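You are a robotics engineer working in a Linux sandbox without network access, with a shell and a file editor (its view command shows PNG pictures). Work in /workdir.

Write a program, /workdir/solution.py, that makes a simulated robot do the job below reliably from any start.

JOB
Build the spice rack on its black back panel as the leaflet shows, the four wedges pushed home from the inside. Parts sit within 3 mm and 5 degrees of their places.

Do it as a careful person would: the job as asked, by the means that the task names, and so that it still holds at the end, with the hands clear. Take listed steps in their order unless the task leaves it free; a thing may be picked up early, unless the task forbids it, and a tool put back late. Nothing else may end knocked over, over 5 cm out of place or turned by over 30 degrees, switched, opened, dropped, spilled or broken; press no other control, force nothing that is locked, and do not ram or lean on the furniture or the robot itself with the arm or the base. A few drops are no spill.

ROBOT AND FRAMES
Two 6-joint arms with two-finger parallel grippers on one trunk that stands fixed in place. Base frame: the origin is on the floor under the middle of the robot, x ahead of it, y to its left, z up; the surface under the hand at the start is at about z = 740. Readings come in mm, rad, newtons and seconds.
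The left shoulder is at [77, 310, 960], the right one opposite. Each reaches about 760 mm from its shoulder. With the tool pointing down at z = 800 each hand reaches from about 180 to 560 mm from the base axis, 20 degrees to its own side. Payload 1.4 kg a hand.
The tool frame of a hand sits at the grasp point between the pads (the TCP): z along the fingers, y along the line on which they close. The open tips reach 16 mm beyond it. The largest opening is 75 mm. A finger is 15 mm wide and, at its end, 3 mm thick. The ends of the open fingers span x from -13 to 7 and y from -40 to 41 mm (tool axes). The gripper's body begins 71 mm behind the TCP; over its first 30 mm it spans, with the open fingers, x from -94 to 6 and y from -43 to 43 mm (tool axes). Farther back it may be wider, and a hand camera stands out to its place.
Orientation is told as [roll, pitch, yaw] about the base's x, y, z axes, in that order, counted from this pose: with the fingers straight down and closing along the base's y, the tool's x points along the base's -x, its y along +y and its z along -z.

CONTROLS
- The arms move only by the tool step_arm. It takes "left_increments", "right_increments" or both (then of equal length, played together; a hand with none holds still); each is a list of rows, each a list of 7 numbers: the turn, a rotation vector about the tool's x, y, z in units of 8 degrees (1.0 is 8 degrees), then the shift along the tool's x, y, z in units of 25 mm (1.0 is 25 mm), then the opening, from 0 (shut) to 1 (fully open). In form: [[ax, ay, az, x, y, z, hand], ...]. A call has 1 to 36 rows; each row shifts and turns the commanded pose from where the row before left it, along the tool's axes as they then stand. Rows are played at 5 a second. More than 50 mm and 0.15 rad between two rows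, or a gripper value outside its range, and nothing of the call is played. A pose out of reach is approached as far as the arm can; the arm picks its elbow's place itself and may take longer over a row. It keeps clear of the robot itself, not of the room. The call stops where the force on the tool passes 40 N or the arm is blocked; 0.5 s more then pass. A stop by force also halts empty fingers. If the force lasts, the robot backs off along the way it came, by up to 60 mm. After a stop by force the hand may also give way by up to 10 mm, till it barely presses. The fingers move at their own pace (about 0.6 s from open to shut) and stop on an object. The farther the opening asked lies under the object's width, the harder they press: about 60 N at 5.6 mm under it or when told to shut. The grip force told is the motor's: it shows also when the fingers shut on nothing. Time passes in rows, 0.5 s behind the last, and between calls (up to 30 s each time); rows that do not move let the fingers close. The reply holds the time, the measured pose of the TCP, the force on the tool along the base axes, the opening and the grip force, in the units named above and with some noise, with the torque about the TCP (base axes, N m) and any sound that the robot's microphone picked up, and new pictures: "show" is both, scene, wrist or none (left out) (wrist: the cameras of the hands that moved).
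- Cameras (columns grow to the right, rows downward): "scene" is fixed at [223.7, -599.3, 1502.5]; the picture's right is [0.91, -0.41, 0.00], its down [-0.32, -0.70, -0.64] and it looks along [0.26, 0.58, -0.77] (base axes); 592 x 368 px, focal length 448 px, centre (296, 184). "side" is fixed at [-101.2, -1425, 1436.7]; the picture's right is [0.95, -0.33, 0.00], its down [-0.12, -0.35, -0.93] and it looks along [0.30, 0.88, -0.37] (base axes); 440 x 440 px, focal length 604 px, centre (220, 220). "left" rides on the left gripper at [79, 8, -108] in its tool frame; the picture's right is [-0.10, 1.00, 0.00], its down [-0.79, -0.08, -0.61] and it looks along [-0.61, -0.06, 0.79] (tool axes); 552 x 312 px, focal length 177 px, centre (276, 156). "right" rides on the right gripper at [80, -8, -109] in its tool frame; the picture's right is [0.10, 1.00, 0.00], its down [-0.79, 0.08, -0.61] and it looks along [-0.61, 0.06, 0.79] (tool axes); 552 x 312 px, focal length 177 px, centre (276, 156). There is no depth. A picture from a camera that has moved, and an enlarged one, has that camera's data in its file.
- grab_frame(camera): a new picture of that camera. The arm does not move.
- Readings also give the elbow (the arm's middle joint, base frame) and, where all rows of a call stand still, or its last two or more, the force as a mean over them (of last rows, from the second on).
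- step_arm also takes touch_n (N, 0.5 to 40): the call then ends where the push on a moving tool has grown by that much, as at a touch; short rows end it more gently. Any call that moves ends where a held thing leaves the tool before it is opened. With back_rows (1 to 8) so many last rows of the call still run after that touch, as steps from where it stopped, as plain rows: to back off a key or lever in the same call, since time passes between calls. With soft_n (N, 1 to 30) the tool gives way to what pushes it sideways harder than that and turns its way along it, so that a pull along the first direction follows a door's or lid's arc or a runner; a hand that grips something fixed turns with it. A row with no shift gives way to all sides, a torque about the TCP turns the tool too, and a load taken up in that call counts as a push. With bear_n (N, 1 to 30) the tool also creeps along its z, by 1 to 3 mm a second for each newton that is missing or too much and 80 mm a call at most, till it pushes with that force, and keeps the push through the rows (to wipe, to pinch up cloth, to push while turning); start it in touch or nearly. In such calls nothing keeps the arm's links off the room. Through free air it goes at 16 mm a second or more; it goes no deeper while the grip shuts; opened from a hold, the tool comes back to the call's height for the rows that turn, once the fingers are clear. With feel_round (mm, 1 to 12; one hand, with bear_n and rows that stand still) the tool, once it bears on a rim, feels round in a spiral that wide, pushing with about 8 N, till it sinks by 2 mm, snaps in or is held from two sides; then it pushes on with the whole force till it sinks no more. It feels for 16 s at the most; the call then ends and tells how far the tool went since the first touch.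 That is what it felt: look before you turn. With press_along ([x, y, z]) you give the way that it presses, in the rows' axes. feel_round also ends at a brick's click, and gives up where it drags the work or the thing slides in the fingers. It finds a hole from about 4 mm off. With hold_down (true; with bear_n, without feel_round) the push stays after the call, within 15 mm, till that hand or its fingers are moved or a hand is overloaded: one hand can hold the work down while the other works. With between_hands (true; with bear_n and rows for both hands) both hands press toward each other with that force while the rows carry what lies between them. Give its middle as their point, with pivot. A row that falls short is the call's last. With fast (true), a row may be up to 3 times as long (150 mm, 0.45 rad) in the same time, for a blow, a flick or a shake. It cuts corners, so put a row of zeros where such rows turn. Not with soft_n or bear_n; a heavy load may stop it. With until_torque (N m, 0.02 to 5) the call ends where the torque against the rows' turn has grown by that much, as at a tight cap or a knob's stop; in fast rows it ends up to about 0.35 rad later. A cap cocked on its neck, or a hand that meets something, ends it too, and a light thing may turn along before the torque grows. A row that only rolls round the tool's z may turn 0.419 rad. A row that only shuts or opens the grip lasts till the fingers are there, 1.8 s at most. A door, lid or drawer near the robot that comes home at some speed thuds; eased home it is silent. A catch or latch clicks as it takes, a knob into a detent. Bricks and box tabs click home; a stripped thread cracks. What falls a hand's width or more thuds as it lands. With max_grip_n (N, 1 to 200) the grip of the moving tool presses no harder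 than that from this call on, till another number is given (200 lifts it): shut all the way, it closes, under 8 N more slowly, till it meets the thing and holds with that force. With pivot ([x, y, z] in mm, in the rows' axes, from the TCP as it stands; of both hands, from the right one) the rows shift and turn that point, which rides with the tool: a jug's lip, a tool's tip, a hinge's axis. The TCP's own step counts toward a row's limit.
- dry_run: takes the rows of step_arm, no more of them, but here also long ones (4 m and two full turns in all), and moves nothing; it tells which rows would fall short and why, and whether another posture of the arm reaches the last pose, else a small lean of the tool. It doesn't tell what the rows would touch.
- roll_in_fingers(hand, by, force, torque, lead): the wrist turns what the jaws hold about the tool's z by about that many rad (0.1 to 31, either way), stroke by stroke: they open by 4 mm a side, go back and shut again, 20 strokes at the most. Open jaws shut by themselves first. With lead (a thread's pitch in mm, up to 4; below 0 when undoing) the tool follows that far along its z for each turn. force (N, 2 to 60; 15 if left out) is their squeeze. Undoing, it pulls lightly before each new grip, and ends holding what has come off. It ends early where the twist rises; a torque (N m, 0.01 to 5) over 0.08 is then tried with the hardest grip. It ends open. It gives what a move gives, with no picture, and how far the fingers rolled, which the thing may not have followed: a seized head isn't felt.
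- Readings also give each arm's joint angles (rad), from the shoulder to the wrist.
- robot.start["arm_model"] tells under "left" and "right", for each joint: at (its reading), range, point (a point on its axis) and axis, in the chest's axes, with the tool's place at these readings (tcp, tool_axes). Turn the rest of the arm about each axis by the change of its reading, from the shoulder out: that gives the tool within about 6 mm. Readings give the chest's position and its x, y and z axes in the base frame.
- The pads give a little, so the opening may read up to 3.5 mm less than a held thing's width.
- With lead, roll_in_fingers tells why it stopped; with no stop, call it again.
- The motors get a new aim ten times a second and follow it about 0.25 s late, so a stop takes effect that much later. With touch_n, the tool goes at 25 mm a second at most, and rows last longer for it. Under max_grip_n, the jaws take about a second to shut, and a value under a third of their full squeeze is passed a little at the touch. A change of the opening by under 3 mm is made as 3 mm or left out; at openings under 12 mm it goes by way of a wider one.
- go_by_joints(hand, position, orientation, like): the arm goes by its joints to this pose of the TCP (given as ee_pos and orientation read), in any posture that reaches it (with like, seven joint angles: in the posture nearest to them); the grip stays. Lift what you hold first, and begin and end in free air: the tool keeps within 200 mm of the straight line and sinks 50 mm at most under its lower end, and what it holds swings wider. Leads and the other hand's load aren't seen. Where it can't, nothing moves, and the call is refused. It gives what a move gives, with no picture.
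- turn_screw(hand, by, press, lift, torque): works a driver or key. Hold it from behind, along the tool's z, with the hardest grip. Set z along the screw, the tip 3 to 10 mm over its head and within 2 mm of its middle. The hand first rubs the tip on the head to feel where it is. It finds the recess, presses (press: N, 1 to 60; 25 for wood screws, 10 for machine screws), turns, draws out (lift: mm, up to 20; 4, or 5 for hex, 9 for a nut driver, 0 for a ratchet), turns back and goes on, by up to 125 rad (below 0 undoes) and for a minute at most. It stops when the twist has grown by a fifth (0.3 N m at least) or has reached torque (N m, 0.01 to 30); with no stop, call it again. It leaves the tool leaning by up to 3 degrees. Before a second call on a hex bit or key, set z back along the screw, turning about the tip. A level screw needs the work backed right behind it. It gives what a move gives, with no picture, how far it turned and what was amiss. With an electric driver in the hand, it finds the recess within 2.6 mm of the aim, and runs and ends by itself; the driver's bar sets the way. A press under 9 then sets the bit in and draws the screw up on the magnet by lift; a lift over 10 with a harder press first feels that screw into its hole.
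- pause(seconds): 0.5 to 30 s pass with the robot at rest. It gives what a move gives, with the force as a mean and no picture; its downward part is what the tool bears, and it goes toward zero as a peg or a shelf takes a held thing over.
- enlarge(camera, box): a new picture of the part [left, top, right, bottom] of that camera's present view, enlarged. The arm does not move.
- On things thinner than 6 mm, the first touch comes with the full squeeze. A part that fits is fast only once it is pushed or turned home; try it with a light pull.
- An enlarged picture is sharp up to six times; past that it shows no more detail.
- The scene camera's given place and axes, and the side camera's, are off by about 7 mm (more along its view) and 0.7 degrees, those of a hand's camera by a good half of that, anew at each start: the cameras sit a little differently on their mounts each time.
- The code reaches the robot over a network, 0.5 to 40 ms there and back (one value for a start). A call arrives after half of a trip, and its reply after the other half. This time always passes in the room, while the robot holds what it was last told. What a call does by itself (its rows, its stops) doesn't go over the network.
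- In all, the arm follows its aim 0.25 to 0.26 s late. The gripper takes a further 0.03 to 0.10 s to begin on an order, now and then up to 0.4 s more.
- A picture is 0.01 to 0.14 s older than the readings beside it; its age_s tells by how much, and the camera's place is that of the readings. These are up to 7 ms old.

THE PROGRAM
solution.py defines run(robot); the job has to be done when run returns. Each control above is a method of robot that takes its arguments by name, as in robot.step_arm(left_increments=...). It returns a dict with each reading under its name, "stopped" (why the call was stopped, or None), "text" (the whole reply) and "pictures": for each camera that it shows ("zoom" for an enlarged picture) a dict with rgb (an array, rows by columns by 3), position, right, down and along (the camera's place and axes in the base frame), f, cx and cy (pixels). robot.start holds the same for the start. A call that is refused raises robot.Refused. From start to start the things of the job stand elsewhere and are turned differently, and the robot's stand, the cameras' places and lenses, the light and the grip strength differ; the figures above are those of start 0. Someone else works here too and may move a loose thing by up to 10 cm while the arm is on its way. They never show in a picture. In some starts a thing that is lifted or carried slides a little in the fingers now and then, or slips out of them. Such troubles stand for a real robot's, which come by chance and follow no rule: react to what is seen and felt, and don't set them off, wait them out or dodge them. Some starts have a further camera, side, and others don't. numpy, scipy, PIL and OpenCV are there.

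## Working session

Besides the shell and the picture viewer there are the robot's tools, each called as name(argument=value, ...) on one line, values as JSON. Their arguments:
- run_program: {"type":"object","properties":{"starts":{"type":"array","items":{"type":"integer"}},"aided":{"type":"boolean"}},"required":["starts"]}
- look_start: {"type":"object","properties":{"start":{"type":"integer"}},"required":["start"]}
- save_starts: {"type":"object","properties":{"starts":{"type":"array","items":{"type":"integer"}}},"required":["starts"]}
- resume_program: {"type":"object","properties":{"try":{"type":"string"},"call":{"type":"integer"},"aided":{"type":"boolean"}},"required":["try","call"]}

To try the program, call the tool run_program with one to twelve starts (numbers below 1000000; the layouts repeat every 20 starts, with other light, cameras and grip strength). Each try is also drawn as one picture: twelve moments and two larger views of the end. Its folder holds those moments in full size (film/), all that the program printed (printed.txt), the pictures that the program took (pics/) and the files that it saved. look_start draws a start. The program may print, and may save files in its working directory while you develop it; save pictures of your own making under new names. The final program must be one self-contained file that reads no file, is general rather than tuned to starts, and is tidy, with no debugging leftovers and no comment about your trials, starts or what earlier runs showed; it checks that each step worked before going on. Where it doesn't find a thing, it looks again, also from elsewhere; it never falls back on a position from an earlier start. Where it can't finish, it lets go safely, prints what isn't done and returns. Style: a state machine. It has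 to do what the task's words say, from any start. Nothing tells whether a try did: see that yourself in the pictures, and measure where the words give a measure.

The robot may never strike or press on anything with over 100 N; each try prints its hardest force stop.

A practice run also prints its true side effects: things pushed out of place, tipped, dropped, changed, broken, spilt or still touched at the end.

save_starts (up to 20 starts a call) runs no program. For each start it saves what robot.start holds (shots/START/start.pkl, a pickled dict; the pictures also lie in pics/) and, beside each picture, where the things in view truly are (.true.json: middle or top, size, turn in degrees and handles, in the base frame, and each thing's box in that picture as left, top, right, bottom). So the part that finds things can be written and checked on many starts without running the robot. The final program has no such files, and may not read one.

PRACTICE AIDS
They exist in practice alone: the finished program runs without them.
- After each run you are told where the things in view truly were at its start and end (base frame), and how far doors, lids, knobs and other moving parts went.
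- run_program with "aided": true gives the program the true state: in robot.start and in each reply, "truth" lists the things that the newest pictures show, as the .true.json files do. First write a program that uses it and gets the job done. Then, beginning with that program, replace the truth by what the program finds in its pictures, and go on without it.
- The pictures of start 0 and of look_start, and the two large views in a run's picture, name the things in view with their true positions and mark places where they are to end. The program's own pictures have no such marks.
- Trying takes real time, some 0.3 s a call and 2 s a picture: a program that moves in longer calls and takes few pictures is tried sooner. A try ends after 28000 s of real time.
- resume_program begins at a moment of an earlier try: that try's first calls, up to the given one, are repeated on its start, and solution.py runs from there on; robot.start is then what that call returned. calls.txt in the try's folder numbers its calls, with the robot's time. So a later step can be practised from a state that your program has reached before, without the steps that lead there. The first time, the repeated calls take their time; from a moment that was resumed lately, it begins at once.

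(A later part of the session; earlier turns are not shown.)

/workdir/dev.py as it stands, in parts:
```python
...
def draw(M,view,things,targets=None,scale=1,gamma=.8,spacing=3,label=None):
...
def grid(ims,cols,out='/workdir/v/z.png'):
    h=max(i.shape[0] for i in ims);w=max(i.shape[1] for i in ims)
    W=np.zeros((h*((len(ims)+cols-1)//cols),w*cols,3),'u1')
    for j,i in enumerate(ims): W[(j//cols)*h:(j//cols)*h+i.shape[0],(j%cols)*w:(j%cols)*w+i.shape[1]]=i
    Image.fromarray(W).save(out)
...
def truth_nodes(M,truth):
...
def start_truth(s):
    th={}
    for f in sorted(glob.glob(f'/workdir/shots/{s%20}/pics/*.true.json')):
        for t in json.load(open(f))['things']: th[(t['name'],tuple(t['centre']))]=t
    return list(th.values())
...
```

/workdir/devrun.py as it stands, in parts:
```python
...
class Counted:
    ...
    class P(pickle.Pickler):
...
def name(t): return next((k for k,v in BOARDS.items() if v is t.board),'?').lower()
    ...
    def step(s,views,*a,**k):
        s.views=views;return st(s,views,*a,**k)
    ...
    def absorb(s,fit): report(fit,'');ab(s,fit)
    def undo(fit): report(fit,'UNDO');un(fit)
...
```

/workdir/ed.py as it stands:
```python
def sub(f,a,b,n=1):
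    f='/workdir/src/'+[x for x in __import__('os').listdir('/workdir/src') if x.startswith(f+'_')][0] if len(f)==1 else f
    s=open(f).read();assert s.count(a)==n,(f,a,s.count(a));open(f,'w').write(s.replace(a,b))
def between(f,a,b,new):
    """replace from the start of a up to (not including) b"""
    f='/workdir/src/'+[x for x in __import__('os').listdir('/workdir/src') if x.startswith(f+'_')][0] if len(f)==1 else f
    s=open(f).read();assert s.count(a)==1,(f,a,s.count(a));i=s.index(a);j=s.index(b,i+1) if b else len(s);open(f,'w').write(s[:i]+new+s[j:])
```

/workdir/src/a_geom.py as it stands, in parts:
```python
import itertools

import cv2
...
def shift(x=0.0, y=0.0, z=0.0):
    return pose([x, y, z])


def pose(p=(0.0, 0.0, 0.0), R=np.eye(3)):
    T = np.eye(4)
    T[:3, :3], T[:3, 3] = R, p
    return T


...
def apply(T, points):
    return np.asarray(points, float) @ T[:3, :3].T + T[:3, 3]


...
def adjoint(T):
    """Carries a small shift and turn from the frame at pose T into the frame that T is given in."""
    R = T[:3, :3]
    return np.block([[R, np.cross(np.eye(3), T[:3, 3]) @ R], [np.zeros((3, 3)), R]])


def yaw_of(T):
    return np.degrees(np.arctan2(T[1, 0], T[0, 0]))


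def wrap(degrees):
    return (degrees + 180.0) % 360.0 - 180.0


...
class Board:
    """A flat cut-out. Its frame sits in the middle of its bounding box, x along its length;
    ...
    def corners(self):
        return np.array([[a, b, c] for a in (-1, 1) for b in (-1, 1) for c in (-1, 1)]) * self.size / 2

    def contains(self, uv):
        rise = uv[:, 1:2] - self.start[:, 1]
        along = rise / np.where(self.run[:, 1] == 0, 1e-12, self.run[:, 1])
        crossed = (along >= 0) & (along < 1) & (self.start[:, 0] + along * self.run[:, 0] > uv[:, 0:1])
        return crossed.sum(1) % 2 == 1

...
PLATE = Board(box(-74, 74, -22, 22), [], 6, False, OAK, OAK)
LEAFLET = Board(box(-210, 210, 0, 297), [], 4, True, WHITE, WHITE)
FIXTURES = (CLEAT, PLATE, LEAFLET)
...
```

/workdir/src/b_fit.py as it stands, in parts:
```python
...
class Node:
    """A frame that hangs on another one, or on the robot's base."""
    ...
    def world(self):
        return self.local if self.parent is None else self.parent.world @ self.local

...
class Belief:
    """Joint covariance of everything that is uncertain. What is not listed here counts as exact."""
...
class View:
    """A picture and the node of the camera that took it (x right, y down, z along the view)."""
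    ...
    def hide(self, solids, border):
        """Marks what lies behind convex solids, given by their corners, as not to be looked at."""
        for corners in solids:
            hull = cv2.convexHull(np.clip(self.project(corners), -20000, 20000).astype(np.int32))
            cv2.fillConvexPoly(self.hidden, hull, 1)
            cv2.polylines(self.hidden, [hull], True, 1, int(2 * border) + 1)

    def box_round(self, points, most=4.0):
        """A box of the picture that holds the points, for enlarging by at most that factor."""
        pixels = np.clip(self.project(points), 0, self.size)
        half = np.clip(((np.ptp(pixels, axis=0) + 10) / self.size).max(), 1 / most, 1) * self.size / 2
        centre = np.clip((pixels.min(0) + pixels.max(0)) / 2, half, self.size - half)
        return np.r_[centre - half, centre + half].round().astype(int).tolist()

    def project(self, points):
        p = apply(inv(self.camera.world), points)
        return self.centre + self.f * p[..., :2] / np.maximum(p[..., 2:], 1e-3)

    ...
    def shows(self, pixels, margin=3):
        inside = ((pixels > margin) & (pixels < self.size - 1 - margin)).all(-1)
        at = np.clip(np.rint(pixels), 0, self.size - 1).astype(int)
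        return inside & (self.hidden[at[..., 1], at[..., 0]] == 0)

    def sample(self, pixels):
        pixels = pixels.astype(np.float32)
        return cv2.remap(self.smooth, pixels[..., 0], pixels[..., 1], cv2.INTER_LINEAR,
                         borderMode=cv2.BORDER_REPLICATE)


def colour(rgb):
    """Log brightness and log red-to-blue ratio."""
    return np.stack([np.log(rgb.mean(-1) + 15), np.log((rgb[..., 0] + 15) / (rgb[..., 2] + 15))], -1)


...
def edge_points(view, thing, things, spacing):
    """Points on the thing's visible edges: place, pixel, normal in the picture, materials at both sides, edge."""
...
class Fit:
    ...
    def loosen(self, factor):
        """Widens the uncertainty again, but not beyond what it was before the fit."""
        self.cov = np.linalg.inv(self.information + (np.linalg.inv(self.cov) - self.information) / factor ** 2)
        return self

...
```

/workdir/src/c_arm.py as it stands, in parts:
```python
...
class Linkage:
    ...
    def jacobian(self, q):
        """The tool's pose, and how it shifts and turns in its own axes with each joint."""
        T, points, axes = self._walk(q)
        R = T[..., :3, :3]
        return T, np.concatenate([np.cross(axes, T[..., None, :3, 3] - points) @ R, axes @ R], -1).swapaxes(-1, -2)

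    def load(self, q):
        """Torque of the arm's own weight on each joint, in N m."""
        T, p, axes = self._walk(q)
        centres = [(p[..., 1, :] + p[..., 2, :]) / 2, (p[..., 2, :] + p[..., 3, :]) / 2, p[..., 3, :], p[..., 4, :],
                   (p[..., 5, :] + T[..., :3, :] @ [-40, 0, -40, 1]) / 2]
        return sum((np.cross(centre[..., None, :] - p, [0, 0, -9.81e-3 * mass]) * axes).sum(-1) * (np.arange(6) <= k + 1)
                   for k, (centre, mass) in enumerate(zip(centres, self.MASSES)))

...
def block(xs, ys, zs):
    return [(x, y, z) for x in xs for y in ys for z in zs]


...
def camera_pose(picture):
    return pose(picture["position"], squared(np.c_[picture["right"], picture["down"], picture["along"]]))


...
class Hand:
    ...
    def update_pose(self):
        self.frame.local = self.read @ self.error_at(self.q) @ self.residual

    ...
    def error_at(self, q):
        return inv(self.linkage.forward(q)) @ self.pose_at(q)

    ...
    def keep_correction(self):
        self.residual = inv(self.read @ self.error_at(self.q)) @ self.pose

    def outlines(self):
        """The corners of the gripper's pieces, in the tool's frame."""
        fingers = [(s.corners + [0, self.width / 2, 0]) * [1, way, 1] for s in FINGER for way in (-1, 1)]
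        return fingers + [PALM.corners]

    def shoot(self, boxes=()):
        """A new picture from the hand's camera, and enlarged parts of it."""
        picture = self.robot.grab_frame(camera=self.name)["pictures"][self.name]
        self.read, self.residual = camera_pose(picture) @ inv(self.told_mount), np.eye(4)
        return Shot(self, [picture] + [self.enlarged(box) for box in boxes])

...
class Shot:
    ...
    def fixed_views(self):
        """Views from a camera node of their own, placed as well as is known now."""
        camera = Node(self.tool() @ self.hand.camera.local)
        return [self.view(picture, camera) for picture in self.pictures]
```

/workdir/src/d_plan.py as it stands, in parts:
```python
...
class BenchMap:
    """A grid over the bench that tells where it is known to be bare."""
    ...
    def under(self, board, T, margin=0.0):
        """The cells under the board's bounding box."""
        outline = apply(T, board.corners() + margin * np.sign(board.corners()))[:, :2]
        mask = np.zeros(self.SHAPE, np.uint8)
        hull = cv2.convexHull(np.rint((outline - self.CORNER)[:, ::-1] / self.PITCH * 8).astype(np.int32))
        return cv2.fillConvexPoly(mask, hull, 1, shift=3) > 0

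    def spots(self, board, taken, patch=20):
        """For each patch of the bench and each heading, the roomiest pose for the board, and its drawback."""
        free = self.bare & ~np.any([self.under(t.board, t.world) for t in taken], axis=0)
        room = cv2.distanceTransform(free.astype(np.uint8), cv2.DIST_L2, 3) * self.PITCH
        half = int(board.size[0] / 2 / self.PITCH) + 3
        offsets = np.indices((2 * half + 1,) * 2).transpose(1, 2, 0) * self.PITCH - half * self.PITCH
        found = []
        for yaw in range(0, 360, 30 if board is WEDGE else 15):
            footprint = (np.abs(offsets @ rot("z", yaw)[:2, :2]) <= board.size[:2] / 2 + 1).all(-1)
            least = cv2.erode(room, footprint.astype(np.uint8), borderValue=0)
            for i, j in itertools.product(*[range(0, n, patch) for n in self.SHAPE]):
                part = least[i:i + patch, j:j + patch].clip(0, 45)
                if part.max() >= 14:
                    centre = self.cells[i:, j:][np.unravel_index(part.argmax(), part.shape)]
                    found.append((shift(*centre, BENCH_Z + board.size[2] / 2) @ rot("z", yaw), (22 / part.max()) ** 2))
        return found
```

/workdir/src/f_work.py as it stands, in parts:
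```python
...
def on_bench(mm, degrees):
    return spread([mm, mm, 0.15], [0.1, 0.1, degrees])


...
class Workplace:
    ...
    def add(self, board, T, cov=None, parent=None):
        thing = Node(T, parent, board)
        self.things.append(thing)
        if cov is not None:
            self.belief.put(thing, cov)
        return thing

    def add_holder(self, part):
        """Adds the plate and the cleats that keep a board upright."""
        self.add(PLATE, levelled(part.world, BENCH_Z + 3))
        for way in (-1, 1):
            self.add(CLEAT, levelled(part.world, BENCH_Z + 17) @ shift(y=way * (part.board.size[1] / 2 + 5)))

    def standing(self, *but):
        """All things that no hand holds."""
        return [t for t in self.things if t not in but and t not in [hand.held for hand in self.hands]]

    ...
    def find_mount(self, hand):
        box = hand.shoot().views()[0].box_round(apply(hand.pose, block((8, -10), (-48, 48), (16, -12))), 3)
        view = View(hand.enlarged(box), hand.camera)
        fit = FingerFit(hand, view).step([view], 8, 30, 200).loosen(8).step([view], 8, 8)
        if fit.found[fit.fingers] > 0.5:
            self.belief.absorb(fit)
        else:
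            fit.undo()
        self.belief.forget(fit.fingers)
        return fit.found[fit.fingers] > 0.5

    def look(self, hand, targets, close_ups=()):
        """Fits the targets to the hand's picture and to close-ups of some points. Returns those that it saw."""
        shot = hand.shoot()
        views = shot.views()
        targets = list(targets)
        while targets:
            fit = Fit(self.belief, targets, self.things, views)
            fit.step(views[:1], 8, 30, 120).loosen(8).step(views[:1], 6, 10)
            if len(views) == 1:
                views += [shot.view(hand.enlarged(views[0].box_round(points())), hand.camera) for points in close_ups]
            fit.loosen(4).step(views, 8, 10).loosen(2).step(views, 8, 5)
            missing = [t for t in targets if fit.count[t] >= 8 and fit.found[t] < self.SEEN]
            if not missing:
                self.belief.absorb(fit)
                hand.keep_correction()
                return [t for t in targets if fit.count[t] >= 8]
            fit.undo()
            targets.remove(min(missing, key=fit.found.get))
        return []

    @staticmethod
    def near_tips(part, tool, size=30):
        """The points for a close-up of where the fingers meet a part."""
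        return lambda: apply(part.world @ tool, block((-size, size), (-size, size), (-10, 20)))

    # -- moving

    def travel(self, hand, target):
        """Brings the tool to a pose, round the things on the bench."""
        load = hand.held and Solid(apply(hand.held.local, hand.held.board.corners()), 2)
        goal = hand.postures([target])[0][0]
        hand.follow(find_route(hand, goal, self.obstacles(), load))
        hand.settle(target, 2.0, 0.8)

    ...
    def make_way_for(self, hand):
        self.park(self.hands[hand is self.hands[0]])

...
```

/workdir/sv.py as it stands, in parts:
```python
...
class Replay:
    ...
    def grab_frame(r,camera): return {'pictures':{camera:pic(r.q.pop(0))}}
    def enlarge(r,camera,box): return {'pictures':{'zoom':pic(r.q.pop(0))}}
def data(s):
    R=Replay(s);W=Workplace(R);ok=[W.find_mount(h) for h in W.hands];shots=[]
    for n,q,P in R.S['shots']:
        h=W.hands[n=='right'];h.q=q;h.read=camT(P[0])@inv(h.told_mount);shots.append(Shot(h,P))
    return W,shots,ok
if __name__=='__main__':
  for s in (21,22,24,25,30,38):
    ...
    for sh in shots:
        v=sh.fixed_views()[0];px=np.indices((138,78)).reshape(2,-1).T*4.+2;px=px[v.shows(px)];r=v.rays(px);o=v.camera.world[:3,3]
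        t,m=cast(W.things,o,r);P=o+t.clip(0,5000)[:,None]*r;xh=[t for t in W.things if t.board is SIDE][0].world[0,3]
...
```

```bash
cd /workdir && git init -q 2>/dev/null; mv src/f_work.py src/e_work.py && cat > src/f_survey.py <<'E'


# ---------------------------------------------------------------- finding things

def ramp(x, low, high):
    return np.clip((x - low) / (high - low), 0, 1)


class Sweep:
    """What the views of several shots agree on, at any height over the bench. A cue is a kind of colour,
    judged against the bench's own colour in the same camera."""

    PITCH = 2.0
    CELLS = np.indices((360, 600)).transpose(1, 2, 0) * PITCH + BenchMap.CORNER

    def __init__(self, shots, screens=()):
        self.views = [shot.fixed_views()[0] for shot in shots]
        middle = self.points(BENCH_Z)[60:260:4, 100:500:4].reshape(-1, 3)
        self.cues = []
        for shot, view in zip(shots, self.views):
            rgb = np.vstack([v.colours_at(middle) for s, v in zip(shots, self.views) if s.hand is shot.hand])
            blue = rgb[:, 2] - rgb[:, 0]
            light, red = np.moveaxis(colour(view.smooth) - np.median(colour(rgb[blue > np.median(blue)]), axis=0), 2, 0)
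            warm = ramp(red, 0.15, 0.4)
            self.cues.append({"warm": warm, "pale": warm * ramp(light, 0, 0.4) * ramp(red, 1.1, 0.85),
                              "dark": ramp(light, -0.4, -0.7) * ramp(red, 0.5, 0.3)})
        for view in self.views:
            view.hide([apply(t.world, t.board.corners()) for t in screens], 1.5)

    def points(self, z):
        return np.dstack([self.CELLS, np.full(self.CELLS.shape[:2], z)])

    def level(self, cue, z):
        """For each cell at this height, from 0 to 1, how surely every view that sees it shows the cue there."""
        points, against, total = self.points(z), 0.3, 0.4
        for view, cues in zip(self.views, self.cues):
            pixels = view.project(points).astype(np.float32)
            weight = view.shows(pixels) / (1 + (np.linalg.norm(points - view.camera.world[:3, 3], axis=2) / 450) ** 6)
            against = against + weight * (1 - cv2.remap(cues[cue].astype(np.float32), pixels, None, cv2.INTER_LINEAR))
            total = total + weight
        return np.exp(-2.5 * against / total).astype(np.float32)

    def section(self, board, T, z):
        """A template of the board's cross-section at a height, set against a ring round it."""
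        half = int(max(board.size) / 2 / self.PITCH) + 14
        offsets = (np.indices((2 * half + 1,) * 2).reshape(2, -1).T - half) * self.PITCH
        local = apply(inv(T @ board.plane), np.c_[offsets, np.full(len(offsets), z)])
        inside = (np.abs(local) <= board.half).all(1)
        inside[inside] = board.contains(local[inside, :2])
        away = cv2.distanceTransform((~inside).reshape(2 * half + 1, -1).astype(np.uint8), cv2.DIST_L2, 3) * self.PITCH
        inside, ring = away == 0, (away > 2.5) & (away < 8 + min(board.size[:2]) / 15)
        return (inside / inside.sum() - ring / ring.sum()).astype(np.float32)

    def candidates(self, board, rest, cue, heights, taken, most):
        """The poses, moved along the bench and turned from the resting pose, where the board fits best."""
        levels = [self.level(cue, z) for z in heights]
        best, best_yaw = np.full(levels[0].shape, -1.0), np.zeros(levels[0].shape)
        for yaw in np.arange(0, 180 * len(heights), np.clip(500 / board.size[0], 3, 10)):
            score = np.mean([cv2.filter2D(level, -1, self.section(board, rot("z", yaw) @ rest, z))
                             for level, z in zip(levels, heights)], axis=0)
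            best, best_yaw = np.maximum(best, score), np.where(score > best, yaw, best_yaw)
        best[np.kron(taken, np.ones((2, 2))) > 0] = -1
        for _ in range(most):
            cell = np.unravel_index(best.argmax(), best.shape)
            if best[cell] > 0.08:
                T = shift(*self.CELLS[cell]) @ rot("z", best_yaw[cell]) @ rest
                yield T, best[cell]
                near = np.abs((self.CELLS - T[:2, 3]) @ rot("z", best_yaw[cell])[:2, :2]) < board.size[:2] / 2 + 12
                best[near.all(2)] = -1


def resting(board, foot=0.0):
    return shift(z=BENCH_Z + foot + board.size[2] / 2)


class Survey:
    """Looks over the bench with both hands' cameras, finds the parts, and learns how the arms' readings err."""

    # Where the tool goes, for the left hand: x, y, z, heading and tilt.
    STATIONS = ((340, 70, 960, -20, -5), (400, 230, 950, -75, 0), (470, 330, 930, -25, 15),
                (330, 300, 950, 20, -5), (440, 70, 940, 45, 10), (270, 110, 950, 60, -15))
    KIT = {BACK: 1, SIDE: 2, SHELF: 2, DIVIDER: 1, RAIL: 2, WEDGE: 4, LEAFLET: 1}
    # How each thing usually rests, the cue that shows it, and the heights over the bench where it does.
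    SIGNS = {BACK: (resting(BACK), "dark", [11.5]), RAIL: (resting(RAIL), "warm", [8]),
             SIDE: (resting(SIDE, 6), "pale", [77, 103.5]), SHELF: (resting(SHELF, 6), "pale", [65.5]),
             DIVIDER: (resting(DIVIDER, 6), "pale", [65.5]), WEDGE: (resting(WEDGE), "warm", [5]),
             LEAFLET: (shift(z=BENCH_Z + 1) @ rot("x", -27) @ shift(z=148.5), "warm", [6, 40])}

    def __init__(self, work, shots):
        self.work, self.belief, self.shots = work, work.belief, shots
        self.before = list(self.belief.nodes), self.belief.cov.copy()

    @classmethod
    def go_round(cls, work, turn):
        """Takes the shots; each turn from slightly other places."""
        shots = []
        for hand in work.hands:
            work.make_way_for(hand)
            hand.opening = hand.FULL_OPENING
            for x, y, z, heading, tilt in cls.STATIONS:
                aside = shift(0, 35 * np.sin(2.4 * turn)) @ rot("z", 15 * np.sin(1.7 * turn))
                work.travel(hand, shift(x, y * hand.side, z) @ aside @ rot("z", heading * hand.side) @ rot("y", -tilt) @ DOWN)
                shots.append(hand.shoot())
        return cls(work, shots)

    def known(self, *boards):
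        return [t for t in self.work.things if t.board in boards]

    def missing(self):
        return [board for board, number in self.KIT.items() if len(self.known(board)) < number]

    def calibrate(self, mm, degrees):
        """Fits the arms' errors and the parts' places to all shots, beginning with the doubts from before them."""
        self.belief.nodes, self.belief.cov = list(self.before[0]), self.before[1].copy()
        parts = self.known(*NAMES)
        for part in parts:
            if part.parent is None:
                self.belief.put(part, on_bench(mm, degrees))
        seen = [self.work.study(shot, parts) for shot in self.shots]
        for hand in self.work.hands:
            hand.update_pose()
        return seen

    def confirm(self, board, poses, cov):
        """Fits the board from each of the poses to the shots that show it; returns the best pose and its agreement."""
        results = []
        for T in poses:
            thing, belief = Node(T, None, board), Belief()
            belief.put(thing, cov)
            views = [shot.fixed_views()[0] for shot in self.shots]
            views = sorted(views, key=lambda v: -len(edge_points(v, thing, self.work.things + [thing], 4)[0]))[:6]
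            fit = Fit(belief, [thing], self.work.things, views)
            fit.step(views, 5, 12, 40).loosen(6).step(views, 4, 5)
            results.append((fit.score, fit.found[thing] * (fit.count[thing] >= 15), thing.local))
        return max(results, key=lambda result: result[0])[1:]

    def search(self, board):
        rest, cue, heights = self.SIGNS[board]
        sweep = Sweep(self.shots, [t for t in self.work.things if t.board is not BACK] if board is WEDGE else [])
        taken = self.work.bench.under_any(self.work.things)
        for T, score in sweep.candidates(board, rest, cue, BENCH_Z + np.array(heights), taken, self.KIT[board] + 4):
            if board in self.missing():
                flips = (0, 180) if board in (BACK, SIDE, WEDGE) else (0,)
                agreement, T = self.confirm(board, [T @ rot("z", flip) for flip in flips], on_bench(4, 1 + 300 / board.size[0]))
                print(NAMES.get(board), round(score, 2), round(agreement, 2), T[:3, 3].round(), round(yaw_of(T)))
                if agreement > 0.35:
                    thing = self.work.add(board, T)
                    if board in (SIDE, SHELF, DIVIDER):
                        self.work.add_holder(thing)

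    def find_back(self):
        rest, cue, heights = self.SIGNS[BACK]
        for T, _ in Sweep(self.shots).candidates(BACK, rest, cue, BENCH_Z + np.array(heights), self.work.bench.under_any([]), 1):
            back = self.work.add(BACK, T)
            print([len(s) for s in self.calibrate(12, 4)])
            back.local = self.confirm(BACK, [back.local, back.local @ rot("z", 180)], on_bench(2, 1))[1]

    def run(self):
        self.find_back()
        for board in (RAIL, SHELF, SIDE, DIVIDER):
            self.search(board)
        print([len(s) for s in self.calibrate(5, 2)])
        for board in (LEAFLET, WEDGE):
            self.search(board)
E
python3 - <<'E'
from ed import *
sub('b','''    def sample(self, pixels):''','''    def colours_at(self, points):
        pixels = self.project(points)
        return self.smooth[tuple(np.rint(pixels[self.shows(pixels), ::-1]).astype(int).T)]

    def sample(self, pixels):''')
sub('d','''    def spots(self, board, taken, patch=20):''','''    def under_any(self, things, margin=0.0):
        return np.any([self.under(t.board, t.world, margin) for t in things] + [np.zeros(self.SHAPE, bool)], axis=0)

    def spots(self, board, taken, patch=20):''')
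sub('d','~np.any([self.under(t.board, t.world) for t in taken], axis=0)','~self.under_any(taken)')
between('e','''    def look(self, hand''','''    @staticmethod''','''    def study(self, shot, targets, close_ups=()):
        """Fits the targets to a shot, and to close-ups of some points while it is new. Returns those that it saw."""
        views, targets = shot.views(), list(targets)
        while targets:
            fit = Fit(self.belief, targets, self.things, views)
            fit.step(views[:1], 8, 35, 150).loosen(8).step(views[:1], 6, 10)
            if len(views) == 1:
                views += [shot.close_up(views[0].box_round(points())) for points in close_ups]
            fit.loosen(4).step(views, 8, 10).loosen(2).step(views, 8, 5)
            missing = [t for t in targets if fit.count[t] >= 8 and fit.found[t] < self.SEEN]
            if not missing:
                self.belief.absorb(fit)
                return [t for t in targets if fit.count[t] >= 8]
            fit.undo()
            targets.remove(min(missing, key=fit.found.get))
        return []

    def look(self, hand, targets, close_ups=()):
        seen = self.study(hand.shoot(), targets, close_ups)
        hand.keep_correction()
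        return seen

''')
between('c','''    def shoot(self, boxes=()):''',None,'''    def shoot(self):
        picture = self.robot.grab_frame(camera=self.name)["pictures"][self.name]
        self.read, self.residual = camera_pose(picture) @ inv(self.told_mount), np.eye(4)
        return Shot(self, picture)

    def enlarged(self, box):
        return self.robot.enlarge(camera=self.name, box=box)["pictures"]["zoom"]


class Shot:
    """A picture from a hand's camera, with the posture that it was taken in."""

    def __init__(self, hand, picture):
        self.hand, self.picture = hand, picture
        self.q, self.read, self.outlines = hand.q, hand.read, hand.outlines()

    def tool(self):
        return self.read @ self.hand.error_at(self.q)

    def _view(self, picture, camera):
        view = View(picture, camera)
        tool = camera.world @ inv(self.hand.camera.local)
        view.hide([apply(tool, corners) for corners in self.outlines], view.f / 110)
        return view

    def view(self):
        """The view from the hand's own camera node, with the hand's frame put where it was, so that a fit corrects it."""
        hand = self.hand
        hand.frame.local = self.tool()
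        gain = hand.linkage.jacobian(self.q)[1]
        hand.belief.put(hand.frame, hand.JITTER, [(hand.offsets, gain), (hand.sag, gain * hand.linkage.load(self.q)),
                                                  (hand.base, adjoint(inv(hand.pose) @ hand.base.local))])
        return self._view(self.picture, hand.camera)

    def close_up(self, box):
        return self._view(self.hand.enlarged(box), self.hand.camera)

    def fixed_view(self):
        """The view from a camera node of its own, placed as well as is known now."""
        return self._view(self.picture, Node(self.tool() @ self.hand.camera.local))
''')
sub('e','shot.views(), list','[shot.view()], list');sub('e','hand.shoot().views()[0]','hand.shoot().view()')
sub('f','.fixed_views()[0]','.fixed_view()',2)
s=open('devrun.py').read();i=s.index('M=load');j=s.index('\n',i);open('devrun.py','w').write(s[:i]+"M=load('abcdefg')"+s[j:])
s=open('sv.py').read();s=s[:s.index("if __name__")].replace('shots.append(Shot(h,P))','shots.append(Shot(h,P[0]))').replace("    return W,shots,ok","    return W,shots[:6]+shots[7:13] if len(shots)==14 else shots,ok")
s+='''def compare(W,s):
    out=[]
    for t in truth_nodes(M,start_truth(s)):
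        c=[x for x in W.things if x.board is t.board];x=min(c,key=lambda x:np.linalg.norm((x.world-t.world)[:3,3]),default=None)
        if x is None: out.append(name(t)+' NONE');continue
        a=wrap(yaw_of(x.world)-yaw_of(t.world));a=wrap(2*a)/2 if t.board in(RAIL,SHELF,DIVIDER) else a
        out.append('%s %.1f/%.1f'%(name(t)[:2],np.linalg.norm((x.world-t.world)[:3,3]),a))
    return ' '.join(out)
if __name__=='__main__':
  for s in map(int,sys.argv[1:]):
    W,shots,ok=data(s);t=time.time();S=Survey(W,shots);S.run();print('==',s,'%.0fs'%(time.time()-t),compare(W,s))
'''
open('sv.py','w').write(s)
E
python3 sv.py 21 24 30
```

```text
[1, 1, 0, 1, 1, 1, 1, 0, 1, 1, 1, 1]
rail 0.69 0.75 [ 320. -204.  744.] 102
rail 0.68 0.78 [296.  80. 745.] 91
shelf 0.57 0.56 [ 501. -265.  776.] 0
shelf 0.55 0.43 [ 501. -321.  777.] 0
side panel 0.36 0.35 [500. 160. 795.] 0
side panel 0.35 0.58 [500. 105. 795.] 0
divider 0.53 0.51 [501. 215. 776.] 0
[7, 6, 8, 4, 4, 6, 6, 5, 8, 6, 6, 6]
None 0.16 0.12 [ 368. -179.  873.] -79
None 0.16 0.12 [ 368. -179.  873.] -79
None 0.16 0.12 [ 368. -179.  873.] -79
None 0.16 0.12 [ 368. -179.  873.] -79
None 0.16 0.12 [ 368. -179.  873.] -79
wedge 0.68 0.87 [374. 225. 751.] -143
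wedge 0.47 0.89 [ 342. -378.  751.] -169
wedge 0.46 0.78 [697. 182. 751.] -14
wedge 0.39 0.82 [ 438. -394.  751.] -155
== 21 21s ba 1.5/0.0 si 0.5/0.1 sh 1.4/0.1 ra 1.2/0.4 we 1.0/0.2 we 2.2/1.0 si 0.7/0.0 sh 1.4/0.1 ra 1.2/0.4 we 0.4/-0.8 we 1.4/-0.2 di 0.8/0.1
[1, 1, 1, 1, 1, 1, 1, 1, 1, 1, 1, 1]
rail 0.71 0.78 [312. 116. 745.] 78
rail 0.61 0.8 [ 341. -270.  745.] 91
shelf 0.58 0.48 [ 500. -273.  776.] 0
shelf 0.51 0.6 [ 500. -217.  777.] 0
side panel 0.4 0.42 [501. 153. 794.] 0
side panel 0.39 0.51 [500. 211. 795.] 0
divider 0.57 0.37 [500. 265. 776.] 0
[8, 7, 8, 7, 6, 6, 7, 5, 8, 5, 6, 8]
None 0.15 0.12 [373. 156. 873.] -102
None 0.15 0.12 [373. 156. 873.] -102
None 0.15 0.12 [373. 156. 873.] -102
None 0.15 0.12 [373. 156. 873.] -102
None 0.15 0.12 [373. 156. 873.] -102
wedge 0.69 0.8 [390.   3. 751.] -92
wedge 0.56 0.83 [660. 337. 751.] 8
wedge 0.51 0.77 [ 638. -182.  751.] 170
wedge 0.5 0.69 [530. 343. 751.] -92
== 24 19s ba 1.0/-0.1 si 1.3/-0.0 sh 1.3/-0.1 ra 0.8/-0.3 we 1.9/0.6 we 1.6/0.9 si 1.4/-0.2 sh 1.3/-0.1 ra 0.6/0.1 we 1.3/1.0 we 1.5/-2.5 di 1.5/-0.1
[1, 1, 0, 1, 1, 1, 1, 1, 1, 1, 1, 1]
rail 0.6 0.71 [226.  83. 744.] 85
rail 0.57 0.69 [ 219. -193.  744.] 84
shelf 0.64 0.58 [ 401. -270.  776.] 0
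shelf 0.6 0.56 [ 401. -215.  776.] 0
side panel 0.54 0.32 [401. 211. 795.] 0
side panel 0.52 0.48 [401. 156. 795.] 0
side panel 0.21 0.21 [516. 211. 795.] -180
side panel 0.21 0.22 [516. 155. 795.] 179
side panel 0.2 0.06 [348. 183. 795.] -138
side panel 0.19 0.14 [421. 190. 795.] -145
divider 0.66 0.32 [401. 266. 776.] 0
divider 0.31 0.2 [ 607. -175.  776.] 156
divider 0.3 0.47 [ 473. -269.  776.] 180
[6, 3, 3, 2, 2, 3, 6, 6, 2, 5, 4, 6]
None 0.2 0.06 [487.  48. 872.] 87
None 0.2 0.06 [487.  48. 872.] 87
None 0.2 0.06 [487.  48. 872.] 87
None 0.2 0.06 [487.  48. 872.] 87
None 0.2 0.06 [487.  48. 872.] 87
wedge 0.58 0.73 [502. 310. 751.] -165
wedge 0.52 0.94 [ 519. -358.  751.] -129
wedge 0.48 0.93 [ 318. -353.  751.] 86
wedge 0.47 0.89 [211. 281. 751.] 101
== 30 17s ba 2.3/0.0 si 54.4/-0.1 sh 1.1/-0.0 ra 0.8/0.2 we 1.4/-1.3 we 1.9/0.1 si 1.1/-0.1 sh 1.0/-0.0 ra 1.7/-0.4 we 0.7/-2.3 we 0.8/-0.6 di 539.4/-0.0
```

```bash
cd /workdir && python3 - <<'E'
from ed import *
sub('a','LEAFLET = Board(box(-210, 210, 0, 297), [], 4, True, WHITE, WHITE)','LEAFLET = Board(box(-210, 210, 0, 297), [], 20, True, WHITE, WHITE)')
open('src/f_survey.py','w').write('''

# ---------------------------------------------------------------- finding things

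def ramp(x, low, high):
    return np.clip((x - low) / (high - low), 0, 1)


def tones(rgb):
    """Log brightness, redness and greenness."""
    red, green, blue = np.moveaxis(np.log(rgb + 15), -1, 0)
    return np.concatenate([colour(rgb), (green - (red + blue) / 2)[..., None]], -1)


def cues(light, red, green):
    """From 0 to 1, how much a colour is of each kind; its tones are given relative to the bench's."""
    warm, dark = ramp(red, 0.15, 0.4), ramp(light, -0.4, -0.7) * ramp(red, 0.5, 0.3)
    coloured = ramp(np.abs(green), 0.1, 0.2)
    return {"warm": warm, "dark": dark, "pale": warm * ramp(light, 0, 0.4) * ramp(red, 1.1, 0.85),
            "bench": ramp(np.abs(red), 0.3, 0.15) * ramp(light, -0.9, -0.6) * (1 - coloured),
            "thing": np.max([ramp(red, 0.35, 0.5), ramp(light, -0.7, -1.0), ramp(light, 0.5, 0.8), coloured], axis=0)}


class Sweep:
    """What several shots agree on, at any height over the bench. What the screens hide is left out."""

    PITCH = BenchMap.PITCH / 2
    CELLS = np.indices(2 * np.array(BenchMap.SHAPE)).transpose(1, 2, 0) * PITCH + BenchMap.CORNER

    def __init__(self, shots, screens=()):
        self.views, self.cues = [shot.fixed_view() for shot in shots], []
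        middle = self.points(0)[60:260:4, 100:500:4].reshape(-1, 3)
        for shot, view in zip(shots, self.views):
            rgb = np.vstack([v.colours_at(middle) for s, v in zip(shots, self.views) if s.hand is shot.hand])
            blue = rgb[:, 2] - rgb[:, 0]
            relative = tones(view.smooth) - np.median(tones(rgb[blue > np.median(blue)]), axis=0)
            self.cues.append(cues(*np.moveaxis(relative, 2, 0)))
        for view in self.views:
            view.hide([apply(t.world, t.board.corners()) for t in screens], 1.5)

    def points(self, height):
        return np.dstack([self.CELLS, np.full(self.CELLS.shape[:2], BENCH_Z + height)])

    def level(self, cue, height):
        """For each cell at this height, from 0 to 1, how surely every view that sees it shows the cue there."""
        points, against, total = self.points(height), 0.3, 0.4
        for view, shown in zip(self.views, self.cues):
            pixels = view.project(points).astype(np.float32)
            weight = view.shows(pixels) / (1 + (np.linalg.norm(points - view.camera.world[:3, 3], axis=2) / 450) ** 6)
            against = against + weight * (1 - cv2.remap(shown[cue].astype(np.float32), pixels, None, cv2.INTER_LINEAR))
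            total = total + weight
        return np.exp(-2.5 * against / total).astype(np.float32)

    def section(self, board, T, height):
        """A template of the board's cross-section at a height, set against a ring round it."""
        half = int(max(board.size) / 2 / self.PITCH) + 14
        offsets = (np.indices((2 * half + 1,) * 2).reshape(2, -1).T - half) * self.PITCH
        local = apply(inv(T @ board.plane), np.c_[offsets, np.full(len(offsets), BENCH_Z + height)])
        inside = (np.abs(local) <= board.half).all(1)
        inside[inside] = board.contains(local[inside, :2])
        away = cv2.distanceTransform((~inside).reshape(2 * half + 1, -1).astype(np.uint8), cv2.DIST_L2, 3) * self.PITCH
        inside, ring = away == 0, (away > 2.5) & (away < 8 + min(board.size[:2]) / 15)
        return (inside / inside.sum() - ring / ring.sum()).astype(np.float32)

    def candidates(self, board, sign, most):
        """The poses where the board shows its sign best, the best first."""
        levels = [self.level(sign.cue, height) for height in sign.heights]
        best, best_yaw = np.full(levels[0].shape, -1.0), np.zeros(levels[0].shape)
        for yaw in sign.yaws:
            score = np.mean([cv2.filter2D(level, -1, self.section(board, rot("z", yaw) @ sign.rest, height))
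                             for level, height in zip(levels, sign.heights)], axis=0)
            best, best_yaw = np.maximum(best, score), np.where(score > best, yaw, best_yaw)
        for _ in range(most):
            cell = np.unravel_index(best.argmax(), best.shape)
            if best[cell] < 0.12:
                break
            self.last = best[cell]
            yield shift(*self.CELLS[cell]) @ rot("z", best_yaw[cell]) @ sign.rest
            offsets = (self.CELLS - self.CELLS[cell]) @ rot("z", best_yaw[cell])[:2, :2]
            best[(np.abs(offsets) < board.size[:2] * [0.8, 0.5] + 10).all(2)] = -1


def resting(board, foot=0.0):
    return shift(z=BENCH_Z + foot + board.size[2] / 2)


Sign = collections.namedtuple("Sign", "rest cue heights yaws")

# How each thing rests, the cue that shows it, the heights over the bench where it does, and the headings to try.
SIGNS = {
    BACK: Sign(resting(BACK), "dark", [11.5], range(0, 180, 4)),
    RAIL: Sign(resting(RAIL), "warm", [8], range(0, 180, 3)),
    SHELF: Sign(resting(SHELF, 6), "pale", [65.5], range(0, 180, 3)),
    SIDE: Sign(resting(SIDE, 6), "pale", [77, 103.5], range(0, 360, 3)),
    DIVIDER: Sign(resting(DIVIDER, 6), "pale", [65.5], range(0, 180, 4)),
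    LEAFLET: Sign(shift(z=BENCH_Z + 1) @ rot("x", -27) @ shift(0, 10, 148.5), "warm", [6, 30], range(-130, -49)),
    WEDGE: Sign(resting(WEDGE), "warm", [5], range(0, 180, 10)),
}
KIT = {BACK: 1, SIDE: 2, SHELF: 2, DIVIDER: 1, RAIL: 2, WEDGE: 4}


def overlap(board, T, thing):
    """Whether a board at this pose would pass through the thing."""
    local = apply(inv(thing.world @ thing.board.plane) @ T, board.skin)
    local = local[(np.abs(local) < thing.board.half + [0, 0, 1]).all(1)]
    return thing.board.contains(local[:, :2]).sum() > len(board.skin) / 10


class Survey:
    """Looks over the bench with both hands' cameras, finds the parts, and learns how the arms' readings err."""

    # Where the tool goes, for the left hand: x, y, z, heading and tilt.
    STATIONS = ((340, 70, 960, -20, -5), (400, 230, 950, -75, 0), (470, 330, 930, -25, 15),
                (330, 300, 950, 20, -5), (440, 70, 940, 45, 10), (270, 110, 950, 60, -15))

    def __init__(self, work, shots):
        self.work, self.belief, self.shots = work, work.belief, shots
        self.before = list(self.belief.nodes), self.belief.cov.copy()

    @classmethod
    def go_round(cls, work, turn):
        """Takes the shots; each turn from slightly other places."""
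        shots, aside = [], shift(0, 35 * np.sin(2.4 * turn)) @ rot("z", 15 * np.sin(1.7 * turn))
        for hand in work.hands:
            work.make_way_for(hand)
            hand.opening = hand.FULL_OPENING
            for x, y, z, heading, tilt in cls.STATIONS:
                work.travel(hand, shift(x, y * hand.side, z) @ aside @ rot("z", heading * hand.side) @ rot("y", -tilt) @ DOWN)
                shots.append(hand.shoot())
        return cls(work, shots)

    def calibrate(self, mm, degrees):
        """Fits the arms' errors and the parts' places to all shots, beginning with the doubts from before them."""
        self.belief.nodes, self.belief.cov = list(self.before[0]), self.before[1].copy()
        parts = self.work.all(*KIT)
        for part in parts:
            if part.parent is None:
                self.belief.put(part, on_bench(mm, degrees))
        seen = [self.work.study(shot, parts) for shot in self.shots]
        for hand in self.work.hands:
            hand.update_pose()
        return seen

    def confirm(self, board, poses, cov, *but):
        """Fits the board from each of the poses to the shots that show it; returns the best agreement and pose."""
        others, results = self.work.standing(*but), []
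        for T in poses:
            thing, belief = Node(T, None, board), Belief()
            belief.put(thing, cov)
            views = [shot.fixed_view() for shot in self.shots]
            views = sorted(views, key=lambda v: -len(edge_points(v, thing, others + [thing], 4)[0]))[:6]
            fit = Fit(belief, [thing], others, views)
            fit.step(views, 5, 12, 40).loosen(6).step(views, 4, 5)
            results.append((fit.score, fit.found[thing] * (fit.count[thing] >= 15), thing.local))
        return max(results, key=lambda result: result[0])[1:]

    def search(self, board):
        screens = [t for t in self.work.things if t.board is not BACK] if board is WEDGE else []
        sweep = Sweep(self.shots, screens)
        for T in sweep.candidates(board, SIGNS[board], KIT[board] + 5):
            if len(self.work.all(board)) == KIT[board]:
                break
            if not any(overlap(board, T, thing) for thing in self.work.things):
                flips = (0, 180) if board in (SIDE, WEDGE) else (0,)
                agreement, T = self.confirm(board, [T @ rot("z", a) for a in flips], on_bench(4, 1 + 300 / board.size[0]))
                print(NAMES.get(board), round(sweep.last, 2), round(agreement, 2), T[:3, 3].round(), round(yaw_of(T)))
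                if agreement > (0.25 if board in (SIDE, SHELF, DIVIDER) else 0.45):
                    thing = self.work.add(board, T)
                    if board in (SIDE, SHELF, DIVIDER):
                        self.work.add_holder(thing)

    def find_back(self):
        for T in Sweep(self.shots).candidates(BACK, SIGNS[BACK], 1):
            back = self.work.add(BACK, T)
            print([len(s) for s in self.calibrate(12, 4)])
            back.local = self.confirm(BACK, [back.local, back.local @ rot("z", 180)], on_bench(2, 1), back)[1]

    def map_bench(self):
        """Notes where the bench is bare, and piles up points where things of other people stand."""
        bench, things = self.work.bench, self.work.things
        sweep, own = Sweep(self.shots, things), bench.under_any(things, 8)
        bare = (sweep.level("bench", 0) > 0.45)[::2, ::2] | own
        bare = cv2.morphologyEx(bare.astype(np.uint8), cv2.MORPH_OPEN, np.ones((3, 3), np.uint8))
        patches = cv2.connectedComponents(bare, connectivity=4)[1]
        bench.bare = patches == np.bincount(patches[bare > 0]).argmax()
        solid, clutter = ~own & (bench.cells[..., 0] > bench.cells[bench.bare][:, 0].min() + 40), []
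        for height in range(5, 200, 12):
            solid &= (sweep.level("thing", height) > 0.45)[::2, ::2]
            rim = solid & (cv2.erode(solid.astype(np.uint8), np.ones((3, 3), np.uint8)) == 0)
            clutter.append(sweep.points(height)[::2, ::2][rim])
        self.work.clutter = np.vstack(clutter)

    def run(self):
        self.find_back()
        for board in (RAIL, SHELF, SIDE, DIVIDER):
            self.search(board)
        print([len(s) for s in self.calibrate(5, 2)])
        for T in Sweep(self.shots).candidates(LEAFLET, SIGNS[LEAFLET], 1):
            self.work.add(LEAFLET, T)
        self.search(WEDGE)
        self.map_bench()
''')
sub('a','import itertools\n','import collections\nimport itertools\n')
sub('e','''    def standing(self, *but):''','''    def all(self, *boards):
        return [t for t in self.things if t.board in boards]

    def standing(self, *but):''')
s=open('sv.py').read();s=s[:s.index("if __name__")]+'''def plan_view(W):
    b=W.bench;im=np.zeros(b.SHAPE+(3,),'u1');im[b.bare]=(40,70,110)
    c=W.clutter;ij=np.rint((c[:,:2]-b.CORNER)/b.PITCH).astype(int)
    for (i,j),z in zip(ij,c[:,2]): im[i,j]=(255,min(255,(z-740)*1.3),0)
    im=cv2.resize(im,None,fx=2,fy=2,interpolation=0)
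    for t in W.things:
        P=apply(t.world,t.board.corners() if t.board is not LEAFLET else block((-210,210),(-10,),(-148,-147)))[:,:2]
        cv2.polylines(im,[cv2.convexHull(np.rint((P-b.CORNER)[:,::-1]/2).astype('i4'))],True,(255,255,255))
    return im[::-1,::-1]
if __name__=='__main__':
  ims=[]
  for s in map(int,sys.argv[1:]):
    W,shots,ok=data(s);t=time.time();S=Survey(W,shots);S.run();print('==',s,'%.0fs'%(time.time()-t),compare(W,s),len(W.clutter));ims.append(plan_view(W))
    ims.append(draw(M,shots[4].fixed_view(),W.things)[::-1,::-1]);ims.append(draw(M,shots[9].fixed_view(),W.things)[::-1,::-1])
  grid(ims,3)
'''
open('sv.py','w').write(s)
E
python3 sv.py 22 25 30 38 | grep -v '^wedge\|^rail'
```

```text
[1, 1, 1, 1, 1, 1, 1, 1, 1, 1, 1, 1]
shelf 0.51 0.53 [ 501. -214.  776.] 0
shelf 0.49 0.57 [ 501. -269.  776.] 0
side panel 0.41 0.41 [503. 156. 794.] 0
side panel 0.4 0.49 [503. 211. 795.] 0
divider 0.54 0.4 [502. 266. 776.] 0
[8, 6, 7, 6, 3, 5, 7, 4, 7, 6, 5, 6]
== 22 26s ba 2.5/-0.0 si 2.6/-0.3 sh 1.2/-0.1 ra 2.9/-0.7 we 3.1/-0.5 we 3.9/-0.4 si 2.5/-0.3 sh 0.8/-0.2 ra 0.8/-0.5 we 693.0/85.6 we 640.6/-68.4 di 2.9/-0.4 1391
[1, 1, 1, 1, 1, 1, 1, 1, 1, 1, 1, 1]
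shelf 0.53 0.46 [ 502. -271.  775.] 0
shelf 0.5 0.64 [ 502. -216.  776.] 0
side panel 0.38 0.37 [502. 210. 795.] 0
side panel 0.32 0.66 [502. 154. 795.] 0
divider 0.46 0.4 [501. 265. 776.] 0
[8, 5, 8, 6, 3, 2, 6, 5, 8, 6, 5, 6]
== 25 21s ba 2.9/0.2 si 1.5/0.0 sh 2.2/0.1 ra 2.5/-0.4 we 3.1/0.4 we 96.9/-55.6 si 1.6/-0.1 sh 2.3/0.1 ra 2.7/0.6 we 2.5/-1.7 we 2.3/0.4 di 1.9/-0.2 4676
[1, 1, 0, 1, 1, 1, 1, 1, 1, 1, 1, 1]
shelf 0.64 0.58 [ 401. -270.  776.] 0
shelf 0.6 0.55 [ 401. -215.  776.] 0
side panel 0.54 0.31 [401. 211. 795.] 0
side panel 0.52 0.6 [401. 156. 795.] 0
divider 0.66 0.36 [401. 265. 776.] -1
[8, 4, 5, 4, 3, 5, 8, 5, 6, 4, 4, 6]
== 30 23s ba 2.2/0.0 si 1.1/-0.1 sh 1.0/-0.0 ra 0.8/0.2 we 1.7/-1.3 we 2.0/0.1 si 1.1/-0.1 sh 1.0/-0.0 ra 1.7/-0.4 we 0.7/-2.4 we 0.9/-0.5 di 1.3/-0.1 6620
[1, 1, 1, 1, 1, 1, 1, 1, 1, 1, 1, 1]
shelf 0.58 0.54 [ 501. -266.  777.] 0
shelf 0.55 0.5 [ 501. -321.  776.] 0
side panel 0.44 0.31 [501. 159. 795.] 0
side panel 0.43 0.61 [500. 104. 795.] 0
divider 0.48 0.41 [501. 215. 776.] 0
[8, 4, 8, 4, 5, 4, 7, 7, 8, 7, 6, 7]
== 38 32s ba 1.7/-0.2 si 1.2/-0.0 sh 1.7/0.0 ra 2.2/0.5 we 3.1/-0.1 we 1.9/1.5 si 1.4/-0.0 sh 1.5/0.0 ra 2.1/0.3 we 184.7/-34.9 we 1.9/0.1 di 1.3/0.1 4431
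```

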